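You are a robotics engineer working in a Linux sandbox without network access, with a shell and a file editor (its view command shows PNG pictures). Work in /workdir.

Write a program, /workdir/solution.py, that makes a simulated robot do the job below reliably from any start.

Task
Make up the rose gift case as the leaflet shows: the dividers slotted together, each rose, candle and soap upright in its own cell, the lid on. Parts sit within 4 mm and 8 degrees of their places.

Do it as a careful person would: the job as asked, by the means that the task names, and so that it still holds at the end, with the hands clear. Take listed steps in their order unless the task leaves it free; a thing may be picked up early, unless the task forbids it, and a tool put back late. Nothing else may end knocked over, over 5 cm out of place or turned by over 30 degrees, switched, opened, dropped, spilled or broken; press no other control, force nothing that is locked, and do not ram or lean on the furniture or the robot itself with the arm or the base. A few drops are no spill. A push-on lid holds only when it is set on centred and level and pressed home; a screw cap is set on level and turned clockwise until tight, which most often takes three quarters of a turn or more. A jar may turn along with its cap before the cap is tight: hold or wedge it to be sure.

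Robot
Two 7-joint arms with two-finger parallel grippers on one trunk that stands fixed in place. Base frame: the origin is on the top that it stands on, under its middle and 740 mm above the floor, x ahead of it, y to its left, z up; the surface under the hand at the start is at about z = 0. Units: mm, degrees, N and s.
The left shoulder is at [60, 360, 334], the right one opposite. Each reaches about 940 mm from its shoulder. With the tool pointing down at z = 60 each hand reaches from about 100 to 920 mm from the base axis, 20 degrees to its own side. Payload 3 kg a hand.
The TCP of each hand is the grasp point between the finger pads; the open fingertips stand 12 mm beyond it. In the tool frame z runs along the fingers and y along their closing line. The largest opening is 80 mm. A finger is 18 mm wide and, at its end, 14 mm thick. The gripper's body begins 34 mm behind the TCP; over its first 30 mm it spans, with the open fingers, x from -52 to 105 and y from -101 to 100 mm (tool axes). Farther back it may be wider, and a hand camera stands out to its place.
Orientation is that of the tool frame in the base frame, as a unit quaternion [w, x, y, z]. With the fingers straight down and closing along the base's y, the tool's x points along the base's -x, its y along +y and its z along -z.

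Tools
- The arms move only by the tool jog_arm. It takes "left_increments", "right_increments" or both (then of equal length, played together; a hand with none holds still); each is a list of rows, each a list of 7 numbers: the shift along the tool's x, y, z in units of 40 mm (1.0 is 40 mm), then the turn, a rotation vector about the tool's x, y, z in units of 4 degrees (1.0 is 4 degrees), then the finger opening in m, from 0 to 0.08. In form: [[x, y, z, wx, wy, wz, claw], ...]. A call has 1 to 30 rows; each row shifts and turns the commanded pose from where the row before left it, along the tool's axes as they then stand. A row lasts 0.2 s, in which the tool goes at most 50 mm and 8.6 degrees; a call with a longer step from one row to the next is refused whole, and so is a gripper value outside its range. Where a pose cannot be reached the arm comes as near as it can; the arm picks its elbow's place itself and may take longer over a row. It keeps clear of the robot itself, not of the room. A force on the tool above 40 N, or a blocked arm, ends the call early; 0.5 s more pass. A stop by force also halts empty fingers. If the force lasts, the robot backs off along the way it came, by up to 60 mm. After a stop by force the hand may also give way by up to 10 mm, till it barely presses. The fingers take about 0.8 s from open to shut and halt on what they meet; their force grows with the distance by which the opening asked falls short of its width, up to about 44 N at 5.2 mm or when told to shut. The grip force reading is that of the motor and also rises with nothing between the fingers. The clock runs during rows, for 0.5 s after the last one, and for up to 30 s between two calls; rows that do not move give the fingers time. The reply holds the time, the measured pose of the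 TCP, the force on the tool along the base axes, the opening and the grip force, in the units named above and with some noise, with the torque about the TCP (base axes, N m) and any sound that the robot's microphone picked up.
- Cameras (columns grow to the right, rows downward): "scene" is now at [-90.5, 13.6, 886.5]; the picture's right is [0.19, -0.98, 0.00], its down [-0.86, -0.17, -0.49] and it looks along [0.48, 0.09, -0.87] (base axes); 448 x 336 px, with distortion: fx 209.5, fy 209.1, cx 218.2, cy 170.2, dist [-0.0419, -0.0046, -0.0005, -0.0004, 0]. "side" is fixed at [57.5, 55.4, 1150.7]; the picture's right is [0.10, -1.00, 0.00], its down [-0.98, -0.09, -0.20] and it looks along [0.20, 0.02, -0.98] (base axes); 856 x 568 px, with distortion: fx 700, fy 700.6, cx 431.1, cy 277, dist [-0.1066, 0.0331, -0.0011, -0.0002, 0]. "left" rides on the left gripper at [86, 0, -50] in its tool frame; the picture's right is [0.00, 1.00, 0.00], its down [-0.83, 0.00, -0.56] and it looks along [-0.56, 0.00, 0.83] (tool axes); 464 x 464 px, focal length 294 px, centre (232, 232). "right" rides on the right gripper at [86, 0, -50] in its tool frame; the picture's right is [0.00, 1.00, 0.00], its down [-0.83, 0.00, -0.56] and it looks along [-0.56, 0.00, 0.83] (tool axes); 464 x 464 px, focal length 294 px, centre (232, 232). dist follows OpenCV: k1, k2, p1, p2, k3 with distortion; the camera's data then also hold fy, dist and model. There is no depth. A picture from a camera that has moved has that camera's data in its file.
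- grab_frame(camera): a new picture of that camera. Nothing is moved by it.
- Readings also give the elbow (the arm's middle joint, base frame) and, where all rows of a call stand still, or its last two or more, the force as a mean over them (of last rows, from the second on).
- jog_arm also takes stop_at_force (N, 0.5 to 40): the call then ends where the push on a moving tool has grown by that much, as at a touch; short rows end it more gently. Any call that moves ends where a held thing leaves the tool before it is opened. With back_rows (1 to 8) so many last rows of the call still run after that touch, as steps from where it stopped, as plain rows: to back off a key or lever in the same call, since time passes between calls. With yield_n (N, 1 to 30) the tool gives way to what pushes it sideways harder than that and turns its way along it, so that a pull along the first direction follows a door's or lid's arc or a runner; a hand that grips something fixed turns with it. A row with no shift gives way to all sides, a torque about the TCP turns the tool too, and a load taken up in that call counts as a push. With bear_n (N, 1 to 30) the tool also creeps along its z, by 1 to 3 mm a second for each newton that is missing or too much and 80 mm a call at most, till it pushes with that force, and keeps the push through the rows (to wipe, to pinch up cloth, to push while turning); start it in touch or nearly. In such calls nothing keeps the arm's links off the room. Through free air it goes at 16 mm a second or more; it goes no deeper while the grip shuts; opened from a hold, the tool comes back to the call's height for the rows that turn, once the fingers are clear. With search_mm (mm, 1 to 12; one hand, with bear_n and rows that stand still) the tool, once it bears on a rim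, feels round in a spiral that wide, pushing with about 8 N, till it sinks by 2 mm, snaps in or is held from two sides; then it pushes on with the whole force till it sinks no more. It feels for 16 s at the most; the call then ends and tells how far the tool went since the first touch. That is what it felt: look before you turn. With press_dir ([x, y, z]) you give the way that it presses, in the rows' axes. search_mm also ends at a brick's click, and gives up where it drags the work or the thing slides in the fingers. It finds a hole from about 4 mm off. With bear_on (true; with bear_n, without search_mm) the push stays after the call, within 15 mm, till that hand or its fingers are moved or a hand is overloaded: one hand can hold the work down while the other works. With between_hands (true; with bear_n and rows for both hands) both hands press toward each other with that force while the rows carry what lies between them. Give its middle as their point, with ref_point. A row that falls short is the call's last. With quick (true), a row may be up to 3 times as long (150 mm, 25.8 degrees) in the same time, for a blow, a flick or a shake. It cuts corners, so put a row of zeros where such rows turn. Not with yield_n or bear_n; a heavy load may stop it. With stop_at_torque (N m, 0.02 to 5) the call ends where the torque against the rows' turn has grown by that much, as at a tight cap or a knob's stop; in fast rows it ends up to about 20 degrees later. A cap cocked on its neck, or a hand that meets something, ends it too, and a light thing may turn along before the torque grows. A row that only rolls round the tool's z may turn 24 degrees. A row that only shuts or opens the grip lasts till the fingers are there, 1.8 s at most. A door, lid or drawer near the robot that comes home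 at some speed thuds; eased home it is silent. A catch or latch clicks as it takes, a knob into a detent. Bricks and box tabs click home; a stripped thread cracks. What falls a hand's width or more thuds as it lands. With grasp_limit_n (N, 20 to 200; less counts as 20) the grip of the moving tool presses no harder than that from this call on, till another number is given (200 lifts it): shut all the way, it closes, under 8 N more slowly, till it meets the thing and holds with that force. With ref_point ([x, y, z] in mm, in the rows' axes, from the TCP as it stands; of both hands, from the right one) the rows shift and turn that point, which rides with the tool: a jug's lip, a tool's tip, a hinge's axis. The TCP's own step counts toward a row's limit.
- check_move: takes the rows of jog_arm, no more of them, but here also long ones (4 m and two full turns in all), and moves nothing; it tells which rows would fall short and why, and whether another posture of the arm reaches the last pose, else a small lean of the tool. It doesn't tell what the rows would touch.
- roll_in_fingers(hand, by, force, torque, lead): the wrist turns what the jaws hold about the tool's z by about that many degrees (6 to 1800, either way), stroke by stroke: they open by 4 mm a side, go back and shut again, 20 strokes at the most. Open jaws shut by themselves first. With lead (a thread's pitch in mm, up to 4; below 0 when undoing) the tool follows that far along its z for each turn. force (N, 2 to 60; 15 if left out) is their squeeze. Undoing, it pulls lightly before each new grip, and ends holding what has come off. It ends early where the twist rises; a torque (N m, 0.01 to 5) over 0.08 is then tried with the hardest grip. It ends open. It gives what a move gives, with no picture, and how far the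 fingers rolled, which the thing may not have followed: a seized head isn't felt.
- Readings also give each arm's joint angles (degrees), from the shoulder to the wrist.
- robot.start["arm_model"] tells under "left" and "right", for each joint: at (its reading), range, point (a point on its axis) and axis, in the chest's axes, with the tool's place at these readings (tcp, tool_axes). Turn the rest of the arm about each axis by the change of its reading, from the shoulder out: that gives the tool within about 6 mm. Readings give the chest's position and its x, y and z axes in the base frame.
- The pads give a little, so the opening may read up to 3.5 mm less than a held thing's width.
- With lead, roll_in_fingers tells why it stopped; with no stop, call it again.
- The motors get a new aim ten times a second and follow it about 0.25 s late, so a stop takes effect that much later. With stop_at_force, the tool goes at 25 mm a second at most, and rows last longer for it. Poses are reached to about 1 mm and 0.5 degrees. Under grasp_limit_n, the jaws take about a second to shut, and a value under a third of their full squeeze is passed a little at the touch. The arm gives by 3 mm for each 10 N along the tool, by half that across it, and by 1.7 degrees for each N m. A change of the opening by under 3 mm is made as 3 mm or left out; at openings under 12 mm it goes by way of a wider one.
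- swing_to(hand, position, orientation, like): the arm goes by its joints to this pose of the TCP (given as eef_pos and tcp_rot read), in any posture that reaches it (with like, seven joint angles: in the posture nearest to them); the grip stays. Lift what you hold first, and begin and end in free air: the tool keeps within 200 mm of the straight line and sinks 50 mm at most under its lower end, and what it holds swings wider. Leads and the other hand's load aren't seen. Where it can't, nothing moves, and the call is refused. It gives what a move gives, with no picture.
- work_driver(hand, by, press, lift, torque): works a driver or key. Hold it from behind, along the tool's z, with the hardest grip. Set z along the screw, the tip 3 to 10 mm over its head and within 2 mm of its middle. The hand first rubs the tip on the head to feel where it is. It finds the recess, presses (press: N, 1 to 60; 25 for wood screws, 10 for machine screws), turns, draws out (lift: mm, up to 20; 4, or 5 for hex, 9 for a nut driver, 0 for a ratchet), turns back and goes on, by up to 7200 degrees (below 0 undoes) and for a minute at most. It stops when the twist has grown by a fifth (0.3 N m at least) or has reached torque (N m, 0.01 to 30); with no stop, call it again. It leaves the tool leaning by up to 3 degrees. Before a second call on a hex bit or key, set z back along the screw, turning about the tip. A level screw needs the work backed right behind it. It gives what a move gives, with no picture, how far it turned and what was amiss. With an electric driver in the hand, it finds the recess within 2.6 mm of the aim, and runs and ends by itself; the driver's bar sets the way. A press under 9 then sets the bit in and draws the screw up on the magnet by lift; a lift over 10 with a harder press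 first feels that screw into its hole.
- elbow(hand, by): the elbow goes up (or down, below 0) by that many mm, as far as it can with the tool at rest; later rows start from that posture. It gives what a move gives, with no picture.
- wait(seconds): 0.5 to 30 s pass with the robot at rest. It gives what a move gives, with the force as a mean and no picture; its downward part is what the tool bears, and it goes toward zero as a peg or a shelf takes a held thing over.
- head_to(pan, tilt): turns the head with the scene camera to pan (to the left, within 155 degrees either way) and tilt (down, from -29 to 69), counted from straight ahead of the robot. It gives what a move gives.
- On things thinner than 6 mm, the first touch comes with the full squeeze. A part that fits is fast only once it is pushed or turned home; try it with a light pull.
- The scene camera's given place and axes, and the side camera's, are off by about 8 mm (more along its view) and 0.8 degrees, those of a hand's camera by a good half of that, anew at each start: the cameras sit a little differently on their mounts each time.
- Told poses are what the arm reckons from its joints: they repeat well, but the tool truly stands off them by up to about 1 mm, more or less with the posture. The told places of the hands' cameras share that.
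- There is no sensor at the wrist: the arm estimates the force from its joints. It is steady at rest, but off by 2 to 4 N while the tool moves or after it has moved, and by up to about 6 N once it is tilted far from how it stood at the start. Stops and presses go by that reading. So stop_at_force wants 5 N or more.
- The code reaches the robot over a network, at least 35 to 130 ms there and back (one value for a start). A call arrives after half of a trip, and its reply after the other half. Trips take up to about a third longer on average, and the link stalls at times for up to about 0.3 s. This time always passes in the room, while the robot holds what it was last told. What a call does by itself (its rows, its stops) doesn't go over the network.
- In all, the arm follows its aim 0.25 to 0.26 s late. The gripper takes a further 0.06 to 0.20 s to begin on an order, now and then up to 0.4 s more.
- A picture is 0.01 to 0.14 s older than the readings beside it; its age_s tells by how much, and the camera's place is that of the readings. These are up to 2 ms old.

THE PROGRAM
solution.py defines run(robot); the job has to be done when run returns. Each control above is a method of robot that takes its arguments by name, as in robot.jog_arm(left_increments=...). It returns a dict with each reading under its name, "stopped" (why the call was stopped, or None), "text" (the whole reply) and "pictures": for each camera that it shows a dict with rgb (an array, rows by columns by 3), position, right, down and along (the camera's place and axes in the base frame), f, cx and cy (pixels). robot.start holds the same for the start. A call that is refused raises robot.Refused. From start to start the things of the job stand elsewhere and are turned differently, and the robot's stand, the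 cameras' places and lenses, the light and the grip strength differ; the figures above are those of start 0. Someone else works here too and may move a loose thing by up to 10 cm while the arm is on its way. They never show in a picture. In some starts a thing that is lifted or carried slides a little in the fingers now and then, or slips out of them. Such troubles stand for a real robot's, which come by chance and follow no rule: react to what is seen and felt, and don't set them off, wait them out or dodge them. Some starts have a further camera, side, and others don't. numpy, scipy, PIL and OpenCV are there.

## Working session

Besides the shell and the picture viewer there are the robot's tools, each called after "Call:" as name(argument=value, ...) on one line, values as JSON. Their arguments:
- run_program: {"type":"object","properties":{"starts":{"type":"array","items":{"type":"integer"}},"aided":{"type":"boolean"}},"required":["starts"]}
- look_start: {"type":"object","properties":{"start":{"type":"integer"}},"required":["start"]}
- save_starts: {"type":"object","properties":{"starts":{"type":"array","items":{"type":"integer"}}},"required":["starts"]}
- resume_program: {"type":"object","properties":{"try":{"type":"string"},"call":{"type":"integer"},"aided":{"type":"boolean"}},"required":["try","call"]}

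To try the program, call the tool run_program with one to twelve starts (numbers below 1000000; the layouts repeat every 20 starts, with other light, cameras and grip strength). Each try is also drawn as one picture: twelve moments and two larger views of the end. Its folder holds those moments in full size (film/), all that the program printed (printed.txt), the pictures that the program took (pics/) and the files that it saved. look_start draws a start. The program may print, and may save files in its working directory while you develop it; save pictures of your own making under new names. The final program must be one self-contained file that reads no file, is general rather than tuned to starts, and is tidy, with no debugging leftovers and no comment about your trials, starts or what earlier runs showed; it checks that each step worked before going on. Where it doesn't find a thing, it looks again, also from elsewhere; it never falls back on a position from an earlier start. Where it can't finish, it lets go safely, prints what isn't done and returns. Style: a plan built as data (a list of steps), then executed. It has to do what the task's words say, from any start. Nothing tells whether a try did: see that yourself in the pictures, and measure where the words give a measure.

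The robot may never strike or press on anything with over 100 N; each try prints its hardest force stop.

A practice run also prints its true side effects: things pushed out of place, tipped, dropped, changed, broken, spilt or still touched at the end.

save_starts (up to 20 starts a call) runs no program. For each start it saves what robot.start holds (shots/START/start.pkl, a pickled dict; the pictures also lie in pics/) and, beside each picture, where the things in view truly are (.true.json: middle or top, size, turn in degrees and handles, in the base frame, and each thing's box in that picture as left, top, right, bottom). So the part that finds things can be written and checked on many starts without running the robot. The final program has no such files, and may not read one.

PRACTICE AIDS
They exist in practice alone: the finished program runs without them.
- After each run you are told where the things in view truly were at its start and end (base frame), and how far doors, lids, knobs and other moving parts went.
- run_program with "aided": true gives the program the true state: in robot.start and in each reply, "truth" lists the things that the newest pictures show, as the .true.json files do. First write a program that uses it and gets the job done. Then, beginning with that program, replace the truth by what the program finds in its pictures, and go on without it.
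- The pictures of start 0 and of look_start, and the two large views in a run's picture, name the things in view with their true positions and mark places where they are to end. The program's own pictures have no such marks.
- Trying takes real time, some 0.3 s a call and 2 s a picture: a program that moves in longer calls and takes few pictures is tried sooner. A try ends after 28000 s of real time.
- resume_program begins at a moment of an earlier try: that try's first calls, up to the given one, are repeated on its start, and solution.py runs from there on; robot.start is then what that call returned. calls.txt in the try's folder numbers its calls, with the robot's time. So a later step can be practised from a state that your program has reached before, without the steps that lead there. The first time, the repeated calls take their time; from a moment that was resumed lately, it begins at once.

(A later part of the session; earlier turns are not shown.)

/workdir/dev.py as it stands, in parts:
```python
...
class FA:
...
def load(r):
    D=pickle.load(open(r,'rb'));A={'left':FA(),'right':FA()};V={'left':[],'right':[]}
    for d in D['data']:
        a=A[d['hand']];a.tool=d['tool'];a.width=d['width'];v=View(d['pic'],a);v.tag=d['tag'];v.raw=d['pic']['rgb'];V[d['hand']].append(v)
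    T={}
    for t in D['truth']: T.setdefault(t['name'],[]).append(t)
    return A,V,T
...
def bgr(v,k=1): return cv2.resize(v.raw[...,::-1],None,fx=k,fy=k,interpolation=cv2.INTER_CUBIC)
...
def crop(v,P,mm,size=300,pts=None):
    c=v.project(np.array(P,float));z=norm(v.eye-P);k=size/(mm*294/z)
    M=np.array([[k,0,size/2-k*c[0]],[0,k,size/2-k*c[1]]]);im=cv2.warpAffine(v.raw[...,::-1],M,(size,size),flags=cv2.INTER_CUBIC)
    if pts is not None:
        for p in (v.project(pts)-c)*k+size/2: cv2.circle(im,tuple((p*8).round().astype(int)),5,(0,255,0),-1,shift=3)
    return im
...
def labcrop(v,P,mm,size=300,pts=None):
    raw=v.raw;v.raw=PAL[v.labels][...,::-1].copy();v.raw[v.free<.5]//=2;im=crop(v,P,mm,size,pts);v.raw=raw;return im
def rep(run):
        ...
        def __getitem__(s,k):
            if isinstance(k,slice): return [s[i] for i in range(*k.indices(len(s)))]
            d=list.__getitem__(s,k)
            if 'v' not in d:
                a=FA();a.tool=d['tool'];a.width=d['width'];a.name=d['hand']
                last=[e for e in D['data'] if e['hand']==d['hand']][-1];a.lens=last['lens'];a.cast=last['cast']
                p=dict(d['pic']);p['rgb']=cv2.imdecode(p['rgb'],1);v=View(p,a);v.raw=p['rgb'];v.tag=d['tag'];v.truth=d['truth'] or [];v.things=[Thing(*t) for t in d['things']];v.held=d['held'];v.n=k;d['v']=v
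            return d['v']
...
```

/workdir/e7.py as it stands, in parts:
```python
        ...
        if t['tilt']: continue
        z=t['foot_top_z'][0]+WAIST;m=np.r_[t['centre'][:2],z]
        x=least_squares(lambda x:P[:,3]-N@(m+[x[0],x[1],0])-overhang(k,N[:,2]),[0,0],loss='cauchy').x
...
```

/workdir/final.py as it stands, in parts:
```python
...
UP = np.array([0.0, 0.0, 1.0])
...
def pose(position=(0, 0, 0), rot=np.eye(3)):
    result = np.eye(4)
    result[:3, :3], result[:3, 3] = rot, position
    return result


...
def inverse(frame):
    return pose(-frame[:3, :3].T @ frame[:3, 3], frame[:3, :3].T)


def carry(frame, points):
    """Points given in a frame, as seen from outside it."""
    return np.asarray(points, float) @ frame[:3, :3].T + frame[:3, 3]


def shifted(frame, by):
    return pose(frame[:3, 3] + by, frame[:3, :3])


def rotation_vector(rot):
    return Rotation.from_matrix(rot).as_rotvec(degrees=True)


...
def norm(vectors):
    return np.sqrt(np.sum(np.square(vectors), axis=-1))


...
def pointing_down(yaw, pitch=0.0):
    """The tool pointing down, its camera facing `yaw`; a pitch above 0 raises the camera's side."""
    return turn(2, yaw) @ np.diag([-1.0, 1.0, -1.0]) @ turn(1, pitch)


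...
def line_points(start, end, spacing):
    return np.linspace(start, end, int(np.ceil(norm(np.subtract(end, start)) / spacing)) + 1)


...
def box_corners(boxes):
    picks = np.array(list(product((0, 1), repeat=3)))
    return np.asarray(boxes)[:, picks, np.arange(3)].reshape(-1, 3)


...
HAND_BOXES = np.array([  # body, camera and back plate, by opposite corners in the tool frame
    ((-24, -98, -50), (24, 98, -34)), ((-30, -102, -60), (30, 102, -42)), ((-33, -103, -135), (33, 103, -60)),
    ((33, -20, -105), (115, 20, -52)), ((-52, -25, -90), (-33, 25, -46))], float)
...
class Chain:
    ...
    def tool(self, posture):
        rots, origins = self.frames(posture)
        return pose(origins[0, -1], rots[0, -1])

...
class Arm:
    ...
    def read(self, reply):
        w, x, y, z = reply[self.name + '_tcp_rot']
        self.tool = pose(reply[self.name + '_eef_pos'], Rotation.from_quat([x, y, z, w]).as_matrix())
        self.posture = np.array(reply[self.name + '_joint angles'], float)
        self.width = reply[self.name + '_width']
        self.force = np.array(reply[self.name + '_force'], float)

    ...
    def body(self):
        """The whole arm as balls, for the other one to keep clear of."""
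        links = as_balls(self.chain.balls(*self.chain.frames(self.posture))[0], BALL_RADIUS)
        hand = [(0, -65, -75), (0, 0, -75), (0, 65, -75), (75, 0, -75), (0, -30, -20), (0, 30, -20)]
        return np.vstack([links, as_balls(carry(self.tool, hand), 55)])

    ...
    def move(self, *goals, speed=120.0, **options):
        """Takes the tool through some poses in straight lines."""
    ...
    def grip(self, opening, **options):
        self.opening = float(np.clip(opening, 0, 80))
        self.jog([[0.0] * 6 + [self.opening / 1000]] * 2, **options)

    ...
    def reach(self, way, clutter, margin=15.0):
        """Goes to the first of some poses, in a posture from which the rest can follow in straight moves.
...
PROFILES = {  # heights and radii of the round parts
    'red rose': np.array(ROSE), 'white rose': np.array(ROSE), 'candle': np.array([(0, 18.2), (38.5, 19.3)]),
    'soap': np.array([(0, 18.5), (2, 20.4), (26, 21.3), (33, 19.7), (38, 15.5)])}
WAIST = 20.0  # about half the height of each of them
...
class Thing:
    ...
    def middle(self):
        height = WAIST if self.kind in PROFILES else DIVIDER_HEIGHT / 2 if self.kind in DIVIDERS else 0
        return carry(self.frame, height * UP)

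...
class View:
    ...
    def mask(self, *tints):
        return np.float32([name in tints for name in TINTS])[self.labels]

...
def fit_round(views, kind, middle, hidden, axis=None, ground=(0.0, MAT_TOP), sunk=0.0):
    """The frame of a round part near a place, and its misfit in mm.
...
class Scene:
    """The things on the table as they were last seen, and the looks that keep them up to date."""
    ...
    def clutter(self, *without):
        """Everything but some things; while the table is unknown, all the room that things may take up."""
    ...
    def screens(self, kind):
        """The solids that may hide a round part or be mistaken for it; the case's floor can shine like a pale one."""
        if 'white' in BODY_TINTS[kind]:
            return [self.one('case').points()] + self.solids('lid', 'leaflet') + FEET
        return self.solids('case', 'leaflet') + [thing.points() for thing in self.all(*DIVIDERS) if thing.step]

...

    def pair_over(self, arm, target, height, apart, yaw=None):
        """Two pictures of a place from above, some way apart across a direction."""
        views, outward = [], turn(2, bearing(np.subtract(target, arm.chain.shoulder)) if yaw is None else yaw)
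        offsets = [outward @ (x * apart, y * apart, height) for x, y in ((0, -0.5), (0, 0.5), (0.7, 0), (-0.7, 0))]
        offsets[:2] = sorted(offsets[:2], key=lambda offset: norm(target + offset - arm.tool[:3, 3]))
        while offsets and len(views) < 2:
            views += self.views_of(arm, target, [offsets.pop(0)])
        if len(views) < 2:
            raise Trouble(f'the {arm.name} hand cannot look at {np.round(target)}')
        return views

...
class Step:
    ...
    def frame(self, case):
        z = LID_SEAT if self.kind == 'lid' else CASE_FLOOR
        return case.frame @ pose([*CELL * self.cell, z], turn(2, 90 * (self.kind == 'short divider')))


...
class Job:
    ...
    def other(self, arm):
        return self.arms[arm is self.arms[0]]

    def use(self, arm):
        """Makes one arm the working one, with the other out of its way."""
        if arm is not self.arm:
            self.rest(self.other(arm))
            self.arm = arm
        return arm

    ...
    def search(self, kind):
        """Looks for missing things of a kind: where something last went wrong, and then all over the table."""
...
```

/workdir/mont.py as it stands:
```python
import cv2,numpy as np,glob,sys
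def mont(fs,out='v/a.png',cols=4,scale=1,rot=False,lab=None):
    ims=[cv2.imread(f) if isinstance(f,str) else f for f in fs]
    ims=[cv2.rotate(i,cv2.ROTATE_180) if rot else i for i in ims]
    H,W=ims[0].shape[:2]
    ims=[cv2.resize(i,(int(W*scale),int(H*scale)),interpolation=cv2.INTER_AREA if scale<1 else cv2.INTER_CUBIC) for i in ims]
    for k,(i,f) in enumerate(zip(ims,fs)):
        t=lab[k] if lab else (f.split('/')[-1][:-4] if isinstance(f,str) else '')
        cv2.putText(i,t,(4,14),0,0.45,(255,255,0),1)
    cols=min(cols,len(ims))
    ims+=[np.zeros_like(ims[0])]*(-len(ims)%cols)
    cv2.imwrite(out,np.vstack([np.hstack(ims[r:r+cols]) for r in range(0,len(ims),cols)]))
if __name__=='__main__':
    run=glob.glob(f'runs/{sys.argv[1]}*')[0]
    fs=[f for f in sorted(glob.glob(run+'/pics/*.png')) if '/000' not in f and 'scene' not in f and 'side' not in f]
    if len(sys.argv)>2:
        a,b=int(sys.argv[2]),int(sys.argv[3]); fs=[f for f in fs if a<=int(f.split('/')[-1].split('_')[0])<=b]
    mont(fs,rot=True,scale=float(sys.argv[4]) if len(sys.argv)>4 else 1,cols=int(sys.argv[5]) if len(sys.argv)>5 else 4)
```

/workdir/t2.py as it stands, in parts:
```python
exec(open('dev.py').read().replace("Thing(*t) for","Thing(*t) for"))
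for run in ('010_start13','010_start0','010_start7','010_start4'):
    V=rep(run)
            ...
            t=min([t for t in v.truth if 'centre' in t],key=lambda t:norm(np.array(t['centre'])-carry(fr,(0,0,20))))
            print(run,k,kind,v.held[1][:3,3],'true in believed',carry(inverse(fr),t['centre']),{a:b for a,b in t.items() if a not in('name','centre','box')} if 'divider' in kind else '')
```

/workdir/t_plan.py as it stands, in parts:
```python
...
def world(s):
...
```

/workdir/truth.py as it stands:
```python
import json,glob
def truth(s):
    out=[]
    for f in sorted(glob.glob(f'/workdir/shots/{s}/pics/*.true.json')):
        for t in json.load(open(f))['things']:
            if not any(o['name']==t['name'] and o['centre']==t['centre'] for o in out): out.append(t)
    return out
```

```bash
cd /workdir && grep -h 'check_move' runs/010_start4/log.txt | head -3; cat > src/probe.py <<'E'


def LOG(*a): pass
def run(robot):
    import pickle
    job = Job(robot); out = []
    for arm in job.arms:
        arm.move(shifted(arm.aim, [min(0, 520 - arm.aim[0, 3]), 0, max(0, 330 - arm.aim[2, 3])]), speed=200)
        job.other(arm).neighbour = arm.body()
    for name in ('right', 'left'):
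        arm = [a for a in job.arms if a.name == name][0]
        job.use(arm); arm.grip(12)
        for yaw in ((90, -90) if name == 'right' else (-90, 90, 0)):
            P = pose((330, 250, 150), pointing_down(yaw + 8))
            ok = arm.reach([P], job.scene.clutter())
            print(name, yaw, ok, arm.posture)
            if not ok: continue
            for y, z, pitch in product((200, 250, 300, 360), (39, 100), (0, -24, 24, 45)):
                rot = pointing_down(yaw + 8, pitch)
                goals = [pose((x, y, z), rot) for x in np.linspace(320, 140, 31)[:30]]
                rows, at = [], arm.aim
                for g in goals:
                    st = inverse(at) @ g; at = g
                    rows.append([float(v) for v in [*st[:3, 3] / 40, *rotation_vector(st[:3, :3]) / 4, 0.012]])
                text = robot.check_move(**{name + '_increments': rows})['text']
                out.append(dict(name=name, yaw=yaw, y=y, z=z, pitch=pitch, goals=goals, text=text, posture=arm.posture.copy(), other=job.other(arm).posture.copy()))
    pickle.dump(out, open('probe.pkl', 'wb'))
E
cat final.py src/probe.py > solution.py
```

```text
  ## check_move right hand would fall short: row 1, 2, 3 (row 1: the arm would meet the robot's body; short by 19.0 mm and 4.0 degrees; no clear posture reaches the l
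  ## check_move right hand would fall short: row 2, 3, 4 (row 2: the arm would meet the robot's body; short by 20.0 mm and 2.0 degrees; no clear posture reaches the l
  ## check_move right hand would fall short: row 1, 2, 3 (row 1: the arm would meet the robot's body; short by 18.0 mm and 3.0 degrees; no clear posture reaches the l
```

Call:
run_program(starts=[4], aided=true)

```text
start 4: the program ran to its end; ended at 57 s after 178 calls; force stops 0; side effects: none; picture: runs/011_start4/film.png
truly, at the start (base frame, mm): gift case middle [352.0, -18.0, 16.0], turned 163.0 degrees; long divider middle [206.0, 342.0, 21.0], turned -99.0 degrees; short divider middle [224.0, -329.0, 21.0], turned -87.0 degrees; long divider middle [246.0, 336.0, 21.0], turned -99.0 degrees; short divider middle [264.0, -327.0, 21.0], turned -87.0 degrees; votive candle middle [291.0, -193.0, 25.0], turned -172.0 degrees; votive candle middle [371.0, -258.0, 28.0], turned -83.0 degrees; rose bloom middle [310.0, -356.0, 29.0], turned 31.0 degrees; rose bloom middle [354.0, -204.0, 29.0], turned 3.0 degrees; rose bloom middle [302.0, -269.0, 29.0], turned -10.0 degrees; rose bloom middle [382.0, -395.0, 29.0], turned -87.0 degrees; round soap middle [453.0, -246.0, 27.0], turned -170.0 degrees; round soap middle [524.0, -410.0, 23.0], turned 20.0 degrees; rose bloom middle [450.0, -422.0, 29.0], turned -120.0 degrees; clear case lid middle [384.0, 315.0, 48.0], turned -99.0 degrees; gift case leaflet middle [623.0, -38.0, 133.0], turned -90.0 degrees
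truly, at the end (base frame, mm): gift case middle [352.0, -18.0, 16.0], turned 163.0 degrees; long divider middle [206.0, 342.0, 21.0], turned -99.0 degrees; short divider middle [224.0, -329.0, 21.0], turned -87.0 degrees; long divider middle [246.0, 336.0, 21.0], turned -99.0 degrees; short divider middle [264.0, -327.0, 21.0], turned -87.0 degrees; votive candle middle [291.0, -193.0, 25.0], turned -172.0 degrees; votive candle middle [371.0, -258.0, 28.0], turned -83.0 degrees; rose bloom middle [310.0, -356.0, 29.0], turned 31.0 degrees; rose bloom middle [354.0, -204.0, 29.0], turned 3.0 degrees; rose bloom middle [302.0, -269.0, 29.0], turned -10.0 degrees; rose bloom middle [382.0, -395.0, 29.0], turned -87.0 degrees; round soap middle [453.0, -246.0, 27.0], turned -170.0 degrees; round soap middle [524.0, -410.0, 23.0], turned 20.0 degrees; rose bloom middle [450.0, -422.0, 29.0], turned -120.0 degrees; clear case lid middle [384.0, 315.0, 48.0], turned -99.0 degrees; gift case parts board middle [335.0, 322.0, 9.0], turned -99.0 degrees
right 90 True [ 29.9  41.8  42.7  98.2 -34.1  53.7 -11.8]
right -90 True [  28.    43.    45.1   98.1  -36.5   54.3 -190.6]
left -90 True [-22.8 -36.2  59.9 171.8  51.3  40.8 -93.9]
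left 90 True [-25.8 -39.1  63.5 171.2  54.4  43.9  84.1]
left 0 True [-23.1 -36.5  60.2 171.7  51.6  41.1  -4.3]
```

```bash
cd /workdir && cat > t4.py <<'E'
import sys,re;sys.argv=['','[]']
exec(open('t_plan.py').read())
D=pickle.load(open('runs/011_start4/probe.pkl','rb'));j=world(4)
print(D[3]['text']);print(D[30]['text']);print(D[70]['text'])
base=np.array([60,360.])
for d in D:
    m=re.search(r'\(row (\d+): ([^;]*);',d['text'])
    if not m: print(d['name'][0],d['yaw'],d['y'],d['z'],d['pitch'],'ok',end=' | ');continue
    k=int(m.group(1))-1;g=d['goals'][k]
    # distance of the hand boxes to the base axis, and height of nearest point
    P=carry(g,np.vstack([line_points(a,b,6) for bx in HAND_BOXES[1:4] for a in box_corners([bx]) for b in box_corners([bx])]))
    r=norm(P[:,:2]-base);i=r.argmin()
    print(d['name'][0],d['yaw'],d['y'],d['z'],d['pitch'],f'x{g[0,3]:.0f}',m.group(2)[-8:],f'r{r[i]:.0f} z{P[i,2]:.0f}',end=' | ')
    if d['pitch']==45: print()
E
python3 t4.py
```

```text
right hand would fall short: row 18, 19, 20, 21, 22, 23, 24, 25, 26, 27, 28, 29, 30 (row 18: the arm would meet the other arm; short by 6.0 mm and 0.0 degrees; no clear posture reaches the last pose from here)
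right hand would fall short: row 1, 2, 3, 4, 5, 6, 7, 8, 9, 10, 11, 12, 13, 14, 15, 16, 17, 18, 19, 20, 21, 22, 23, 24, 25, 26, 27, 28, 29, 30 (row 1: the arm is stretched; short by 27.0 mm and 5.0 degrees; no clear posture reaches the last pose from here)
every row is in reach
r 90 200 39 0 ok | r 90 200 39 -24 ok | r 90 200 39 24 x164 ther arm r88 z149 | r 90 200 39 45 x218 ther arm r69 z111 | 
r 90 200 100 0 ok | r 90 200 100 -24 ok | r 90 200 100 24 x188 ther arm r91 z210 | r 90 200 100 45 x266 ther arm r104 z172 | 
r 90 250 39 0 x158 ther arm r90 z107 | r 90 250 39 -24 ok | r 90 250 39 24 x230 ther arm r69 z149 | r 90 250 39 45 x320 tretched r142 z111 | 
r 90 250 100 0 x170 ther arm r91 z164 | r 90 250 100 -24 ok | r 90 250 100 24 x242 ther arm r79 z210 | r 90 250 100 45 x314 tretched r136 z172 | 
r 90 300 39 0 x242 t's body r86 z174 | r 90 300 39 -24 x224 t's body r89 z90 | r 90 300 39 24 x260 t's body r87 z149 | r 90 300 39 45 x320 tretched r146 z110 | 
r 90 300 100 0 x242 t's body r86 z235 | r 90 300 100 -24 x224 t's body r89 z151 | r 90 300 100 24 x266 ther arm r93 z210 | r 90 300 100 45 x320 tretched r146 z171 | 
r 90 360 39 0 x260 t's body r95 z174 | r 90 360 39 -24 x254 t's body r92 z107 | r 90 360 39 24 x320 tretched r154 z171 | r 90 360 39 45 x320 tretched r154 z88 | 
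r 90 360 100 0 x254 ther arm r89 z235 | r 90 360 100 -24 x254 t's body r92 z168 | r 90 360 100 24 x320 tretched r154 z232 | r 90 360 100 45 x320 tretched r154 z149 | 
r -90 200 39 0 x170 t's body r89 z144 | r -90 200 39 -24 x194 t's body r92 z149 | r -90 200 39 24 ok | r -90 200 39 45 ok | r -90 200 100 0 x158 t's body r79 z205 | r -90 200 100 -24 x188 ther arm r89 z149 | r -90 200 100 24 ok | r -90 200 100 45 ok | r -90 250 39 0 x188 t's body r92 z144 | r -90 250 39 -24 x242 t's body r79 z149 | r -90 250 39 24 x170 t's body r84 z133 | r -90 250 39 45 ok | r -90 250 100 0 x182 t's body r86 z205 | r -90 250 100 -24 x242 ther arm r79 z210 | r -90 250 100 24 ok | r -90 250 100 45 ok | r -90 300 39 0 x242 t's body r86 z174 | r -90 300 39 -24 x260 t's body r87 z149 | r -90 300 39 24 x224 t's body r89 z90 | r -90 300 39 45 x200 t's body r92 z90 | 
r -90 300 100 0 x242 t's body r86 z235 | r -90 300 100 -24 x266 ther arm r93 z210 | r -90 300 100 24 x224 t's body r89 z151 | r -90 300 100 45 x200 t's body r92 z151 | 
r -90 360 39 0 x254 t's body r89 z174 | r -90 360 39 -24 x320 tretched r154 z171 | r -90 360 39 24 x254 t's body r92 z107 | r -90 360 39 45 x248 t's body r91 z90 | 
r -90 360 100 0 x254 ther arm r89 z235 | r -90 360 100 -24 x320 tretched r154 z232 | r -90 360 100 24 x254 t's body r92 z168 | r -90 360 100 45 x248 t's body r91 z151 | 
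l -90 200 39 0 x170 t's body r89 z144 | l -90 200 39 -24 x182 t's body r83 z88 | l -90 200 39 24 ok | l -90 200 39 45 ok | l -90 200 100 0 x254 houlder) r166 z205 | l -90 200 100 -24 x278 houlder) r138 z210 | l -90 200 100 24 ok | l -90 200 100 45 ok | l -90 250 39 0 x182 t's body r86 z144 | l -90 250 39 -24 x236 t's body r74 z149 | l -90 250 39 24 x176 houlder) r90 z133 | l -90 250 39 45 ok | l -90 250 100 0 x284 houlder) r149 z235 | l -90 250 100 -24 x308 houlder) r140 z210 | l -90 250 100 24 x206 houlder) r118 z194 | l -90 250 100 45 ok | l -90 300 39 0 x242 t's body r86 z174 | l -90 300 39 -24 x266 t's body r93 z149 | l -90 300 39 24 x230 houlder) r93 z90 | l -90 300 39 45 x200 t's body r92 z90 | 
l -90 300 100 0 x302 houlder) r142 z235 | l -90 300 100 -24 x314 houlder) r141 z210 | l -90 300 100 24 x254 houlder) r112 z151 | l -90 300 100 45 x200 t's body r92 z151 | 
l -90 360 39 0 x260 t's body r95 z174 | l -90 360 39 -24 x266 t's body r101 z165 | l -90 360 39 24 x260 houlder) r98 z107 | l -90 360 39 45 x248 t's body r91 z90 | 
l -90 360 100 0 x314 t's body r149 z235 | l -90 360 100 -24 x320 t's body r154 z232 | l -90 360 100 24 x284 houlder) r122 z168 | l -90 360 100 45 x248 t's body r91 z151 | 
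l 90 200 39 0 ok | l 90 200 39 -24 ok | l 90 200 39 24 x200 t's body r94 z149 | l 90 200 39 45 x242 t's body r85 z111 | 
l 90 200 100 0 x254 houlder) r166 z235 | l 90 200 100 -24 ok | l 90 200 100 24 x278 houlder) r138 z210 | l 90 200 100 45 x296 houlder) r130 z172 | 
l 90 250 39 0 x194 t's body r96 z174 | l 90 250 39 -24 x176 houlder) r115 z90 | l 90 250 39 24 x242 t's body r79 z149 | l 90 250 39 45 x254 t's body r76 z111 | 
l 90 250 100 0 x284 houlder) r149 z235 | l 90 250 100 -24 x206 houlder) r122 z151 | l 90 250 100 24 x308 houlder) r140 z210 | l 90 250 100 45 x308 houlder) r130 z172 | 
l 90 300 39 0 x242 t's body r86 z174 | l 90 300 39 -24 x230 houlder) r93 z90 | l 90 300 39 24 x260 t's body r87 z149 | l 90 300 39 45 x260 t's body r87 z78 | 
l 90 300 100 0 x302 houlder) r142 z235 | l 90 300 100 -24 x254 houlder) r112 z151 | l 90 300 100 24 x314 houlder) r141 z210 | l 90 300 100 45 x320 houlder) r146 z171 | 
l 90 360 39 0 x260 t's body r95 z174 | l 90 360 39 -24 x254 houlder) r92 z107 | l 90 360 39 24 x260 houlder) r95 z165 | l 90 360 39 45 x260 t's body r95 z96 | 
l 90 360 100 0 x314 houlder) r149 z235 | l 90 360 100 -24 x284 houlder) r122 z168 | l 90 360 100 24 x320 t's body r154 z232 | l 90 360 100 45 x320 t's body r154 z149 | 
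l 0 200 39 0 x170 t's body r89 z174 | l 0 200 39 -24 x200 t's body r81 z149 | l 0 200 39 24 x146 houlder) r86 z90 | l 0 200 39 45 ok | l 0 200 100 0 x254 houlder) r160 z235 | l 0 200 100 -24 x236 t's body r104 z210 | l 0 200 100 24 x170 houlder) r105 z151 | l 0 200 100 45 ok | l 0 250 39 0 x194 t's body r88 z174 | l 0 250 39 -24 x248 t's body r92 z149 | l 0 250 39 24 x182 houlder) r98 z90 | l 0 250 39 45 x152 t's body r87 z90 | 
l 0 250 100 0 x284 houlder) r151 z205 | l 0 250 100 -24 x320 houlder) r157 z149 | l 0 250 100 24 x200 houlder) r115 z194 | l 0 250 100 45 x164 houlder) r99 z151 | 
l 0 300 39 0 x248 t's body r91 z144 | l 0 300 39 -24 x290 t's body r101 z88 | l 0 300 39 24 x212 t's body r84 z133 | l 0 300 39 45 x176 t's body r83 z157 | 
l 0 300 100 0 x302 houlder) r137 z205 | l 0 300 100 -24 x320 houlder) r126 z149 | l 0 300 100 24 x224 t's body r94 z194 | l 0 300 100 45 x170 t's body r78 z218 | 
l 0 360 39 0 x266 t's body r89 z144 | l 0 360 39 -24 x320 houlder) r111 z88 | l 0 360 39 24 x230 t's body r85 z133 | l 0 360 39 45 x188 t's body r82 z157 | 
l 0 360 100 0 x314 houlder) r137 z205 | l 0 360 100 -24 x320 houlder) r111 z149 | l 0 360 100 24 x230 t's body r85 z194 | l 0 360 100 45 x170 t's body r64 z218 | 
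```

```bash
cd /workdir && grep 'inspect' runs/010_start7/log.txt | awk '{printf "%s ",$2}'; echo; grep 'inspect' runs/010_start0/log.txt | awk '{printf "%s ",$2}'; python3 - <<'E'
exec(open('dev.py').read())
A=rep('010_start7');B=rep('010_start0')
mont([bgr(v) for v in (A[44],A[45],A[72],A[96],B[50],B[51],B[74],B[101])],cols=4)
E
```

```text
20 21 26 27 32 33 38 39 44 45 52 53 58 59 64 65 72 73 78 79 84 85 90 91 96 97 102 103 
20 21 26 27 32 33 38 39 44 45 50 51 56 57 62 63 74 75 80 81 89 90 95 96 101 102 107 108 
```

View /workdir/v/a.png

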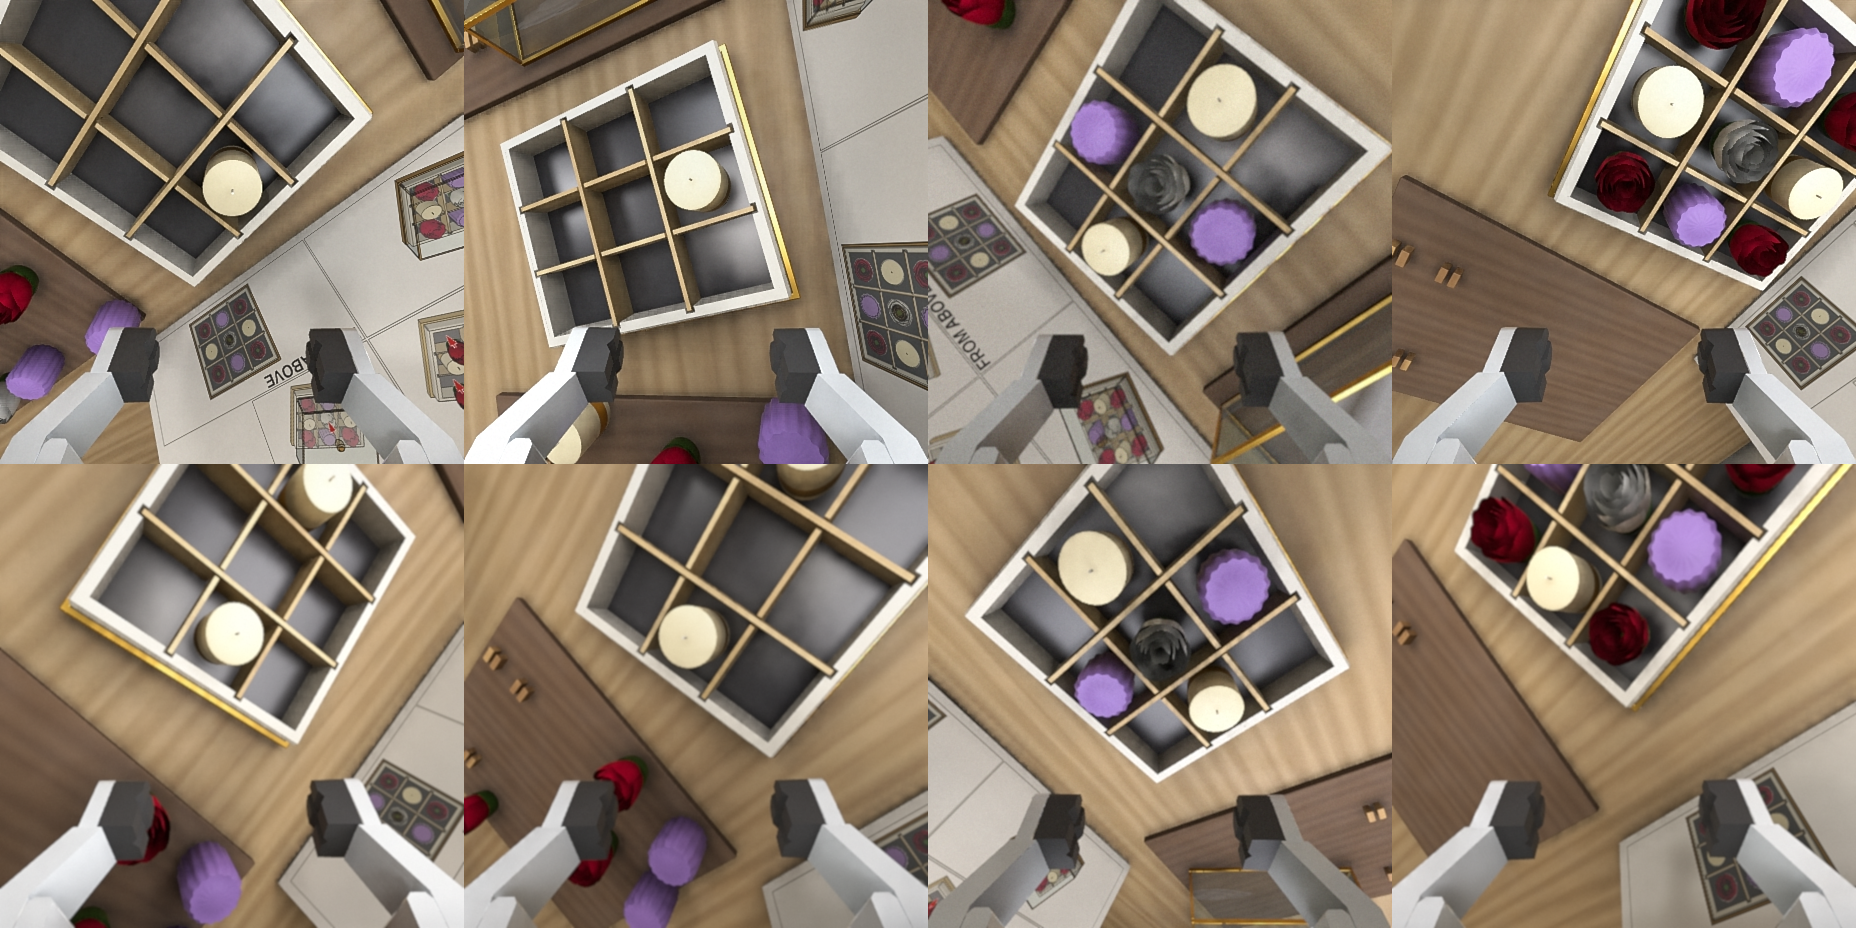

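```bash
cd /workdir && cat > t5.py <<'E'
exec(open('dev.py').read())
A=rep('010_start7');B=rep('010_start0')
ims=[]
for v in (A[72],A[73],A[78],A[96],B[74],B[75],B[80],B[101]):
    case=[t for t in v.things if t.kind=='case'][0].frame;P=carry(case,(0,0,35))
    ims.append(crop(v,P,110,230))
    light=np.sqrt(v.rgb.mean(-1)+4)
    hp=np.abs(cv2.GaussianBlur(light,(0,0),0.6)-cv2.GaussianBlur(light,(0,0),2.0))
    raw=v.raw
    print(np.median(hp))
    v.raw=np.dstack([np.clip(hp*600,0,255).astype('u1')]*3);ims.append(crop(v,P,110,230))
    grey=v.mask('white','slate','wax')
    v.raw=raw;ims.append(labcrop(v,P,110,230))
    core=cv2.erode(v.mask('white','slate'),np.ones((5,5),'u1'))
    m=cv2.morphologyEx(np.float32(hp*core>0.1),cv2.MORPH_CLOSE,cv2.getStructuringElement(2,(11,11)))
    v.raw=np.dstack([(m*255).astype('u1')]*3);ims.append(crop(v,P,110,230));v.raw=raw
mont(ims,cols=8)
E
python3 t5.py
```

```text
0.06712723
0.06105137
0.06738186
0.05689192
0.045000315
0.038123608
0.04281807
0.03984022
```

View /workdir/v/a.png

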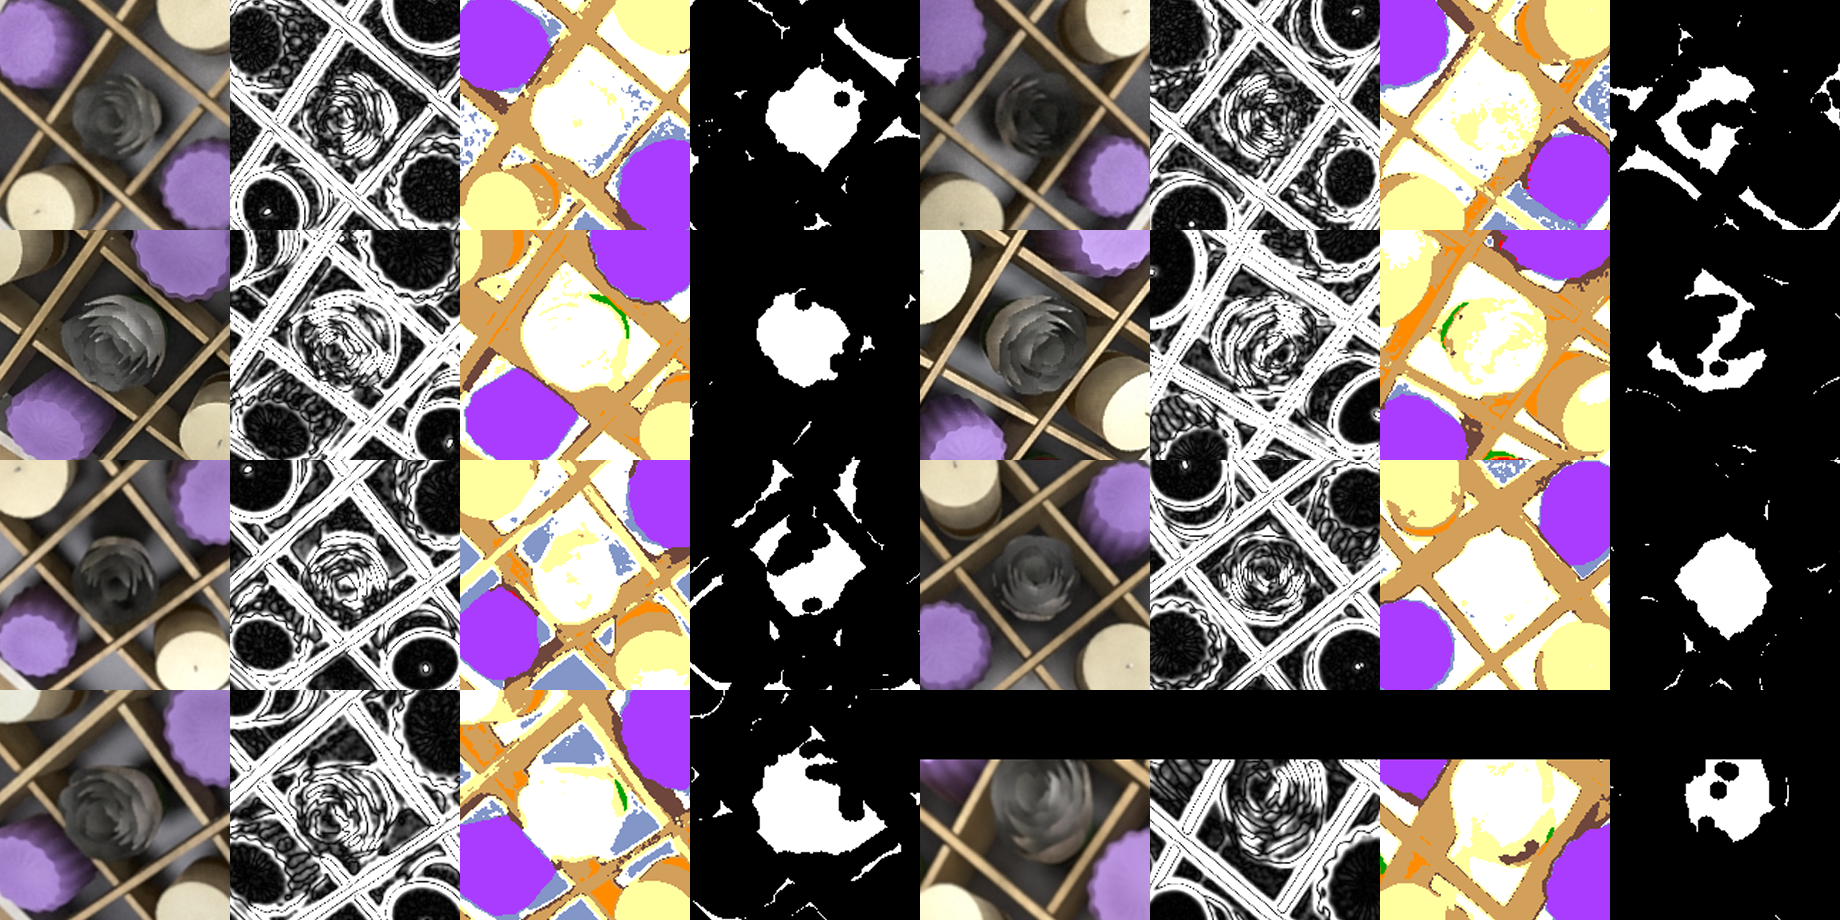

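```bash
cd /workdir && cat > t6.py <<'E'
exec(open('dev.py').read())
for run in ('010_start7','010_start0'):
    V=rep(run);tags=[list.__getitem__(V,k)['tag'] for k in range(len(V))]
    for k in range(len(V)):
        if tags[k].endswith('take') and k>40:
            v=V[k];p=max(i for i in range(k) if 'pair_over' in tags[i])
            t=min([t for t in v.things if t.kind in PROFILES or t.kind=='lid'],key=lambda t:norm((t.middle()-v.tool[:3,3])[:2]))
            if t.kind=='lid': continue
            s=Scene();s.things=v.things;h=s.screens(t.kind)
            T=min([x for x in v.truth if 'centre' in x],key=lambda x:norm(np.array(x['centre'])-t.middle()));c=np.array(T['centre']);foot=T.get('foot_top_z')
            out=[]
            for views in ([V[p-1],V[p]],[V[p-1],V[p],v]):
                f,m=fit_round(views,t.kind,t.middle(),h,t.frame[:3,2],(-5,15));out.append((carry(f,WAIST*UP)-[*c[:2],20+(foot[0] if foot else 0)],round(m,1)))
            print(run,k,t.kind,'believed',t.middle()-[*c[:2],20+foot[0]],foot,T.get('tilt'),*out)
E
python3 t6.py
```

```text
010_start7 42 candle believed [-1.3  0.6  0. ] [8.0, 48.0] 0 (array([-1.72,  0.59,  0.86]), np.float64(0.4)) (array([-1.73,  0.47,  0.26]), np.float64(0.3))
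010_start7 50 candle believed [-0.5   0.52 -8.  ] [8.0, 48.0] 0 (array([-0.75,  0.35,  0.87]), np.float64(0.2)) (array([-0.93,  0.48,  0.49]), np.float64(0.3))
010_start7 56 soap believed [ 1.59  0.73 -8.  ] [8.0, 46.0] 0 (array([1.55, 0.49, 0.93]), np.float64(0.6)) (array([1.5 , 0.37, 1.11]), np.float64(0.5))
010_start7 62 soap believed [0.77 0.49 0.  ] [8.0, 46.0] 0 (array([0.74, 0.53, 4.43]), np.float64(0.5)) (array([0.61, 0.51, 3.16]), np.float64(0.6))
010_start7 70 white rose believed [ 1.07 -0.76  0.  ] [8.0, 50.0] 0 (array([ 1.12, -0.11,  1.15]), np.float64(0.9)) (array([ 0.96, -0.16,  1.38]), np.float64(1.0))
010_start7 76 red rose believed [1.57 1.07 0.  ] [8.0, 50.0] 0 (array([ 1.62,  0.62, -2.13]), np.float64(0.9)) (array([ 0.61, -0.24, -1.04]), np.float64(1.1))
010_start7 82 red rose believed [-0.15  0.52  0.  ] [8.0, 50.0] 0 (array([-0.15,  0.5 , -0.26]), np.float64(0.6)) (array([-0.3 ,  0.56,  0.14]), np.float64(0.7))
010_start7 88 red rose believed [ 1.09 -0.23  0.  ] [8.0, 50.0] 0 (array([ 1.13, -0.24, -2.88]), np.float64(0.9)) (array([ 0.74, -0.19, -1.01]), np.float64(1.4))
010_start7 94 red rose believed [-0.42 -0.06  0.  ] [8.0, 50.0] 0 (array([-0.43, -0.06,  0.06]), np.float64(0.8)) (array([-0.63, -0.2 ,  0.63]), np.float64(0.8))
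010_start0 42 candle believed [-1.8   1.21  0.  ] [8.0, 48.0] 0 (array([-0.71,  0.63,  4.03]), np.float64(0.9)) (array([-0.87,  0.78,  2.38]), np.float64(0.8))
010_start0 48 candle believed [0.17 1.38 0.  ] [8.0, 48.0] 0 (array([-0.53,  0.12,  5.03]), np.float64(1.0)) (array([-0.63,  0.25,  2.68]), np.float64(0.9))
010_start0 54 soap believed [0.12 1.19 0.  ] [8.0, 46.0] 0 (array([0.14, 1.2 , 3.78]), np.float64(0.4)) (array([0.09, 1.1 , 2.58]), np.float64(0.5))
010_start0 60 soap believed [0.2  1.15 0.  ] [8.0, 46.0] 0 (array([0.18, 1.23, 2.83]), np.float64(0.6)) (array([0.11, 1.06, 1.11]), np.float64(0.7))
010_start0 68 white rose believed [0.44 1.83 8.69] [-10.0, 46.0] 78 (array([0.22, 1.96, 8.53]), np.float64(1.2)) (array([0.82, 1.49, 7.83]), np.float64(1.3))
010_start0 72 white rose believed [0.09 0.7  0.  ] [0.0, 42.0] 0 (array([ 0.16,  0.75, -3.23]), np.float64(1.0)) (array([-0.1 ,  0.86, -1.66]), np.float64(1.1))
010_start0 78 red rose believed [1.1  0.12 0.  ] [8.0, 50.0] 0 (array([ 0.9 , -0.29,  0.68]), np.float64(1.1)) (array([ 0.77, -0.17,  0.86]), np.float64(0.9))
010_start0 84 red rose believed [1.12 0.17 0.  ] [8.0, 50.0] 0 (array([ 1.29,  0.13, -3.45]), np.float64(0.9)) (array([ 0.99, -0.32, -0.17]), np.float64(1.3))
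010_start0 93 red rose believed [ 0.45 -0.03  0.  ] [8.0, 50.0] 0 (array([ 0.43,  0.05, -1.93]), np.float64(0.7)) (array([ 0.25, -0.21, -0.45]), np.float64(0.8))
010_start0 99 red rose believed [ 0.1 -0.5  0. ] [8.0, 50.0] 0 (array([ 0.1 , -0.52, -0.96]), np.float64(0.7)) (array([ 0.42, -0.51,  0.69]), np.float64(0.8))
```

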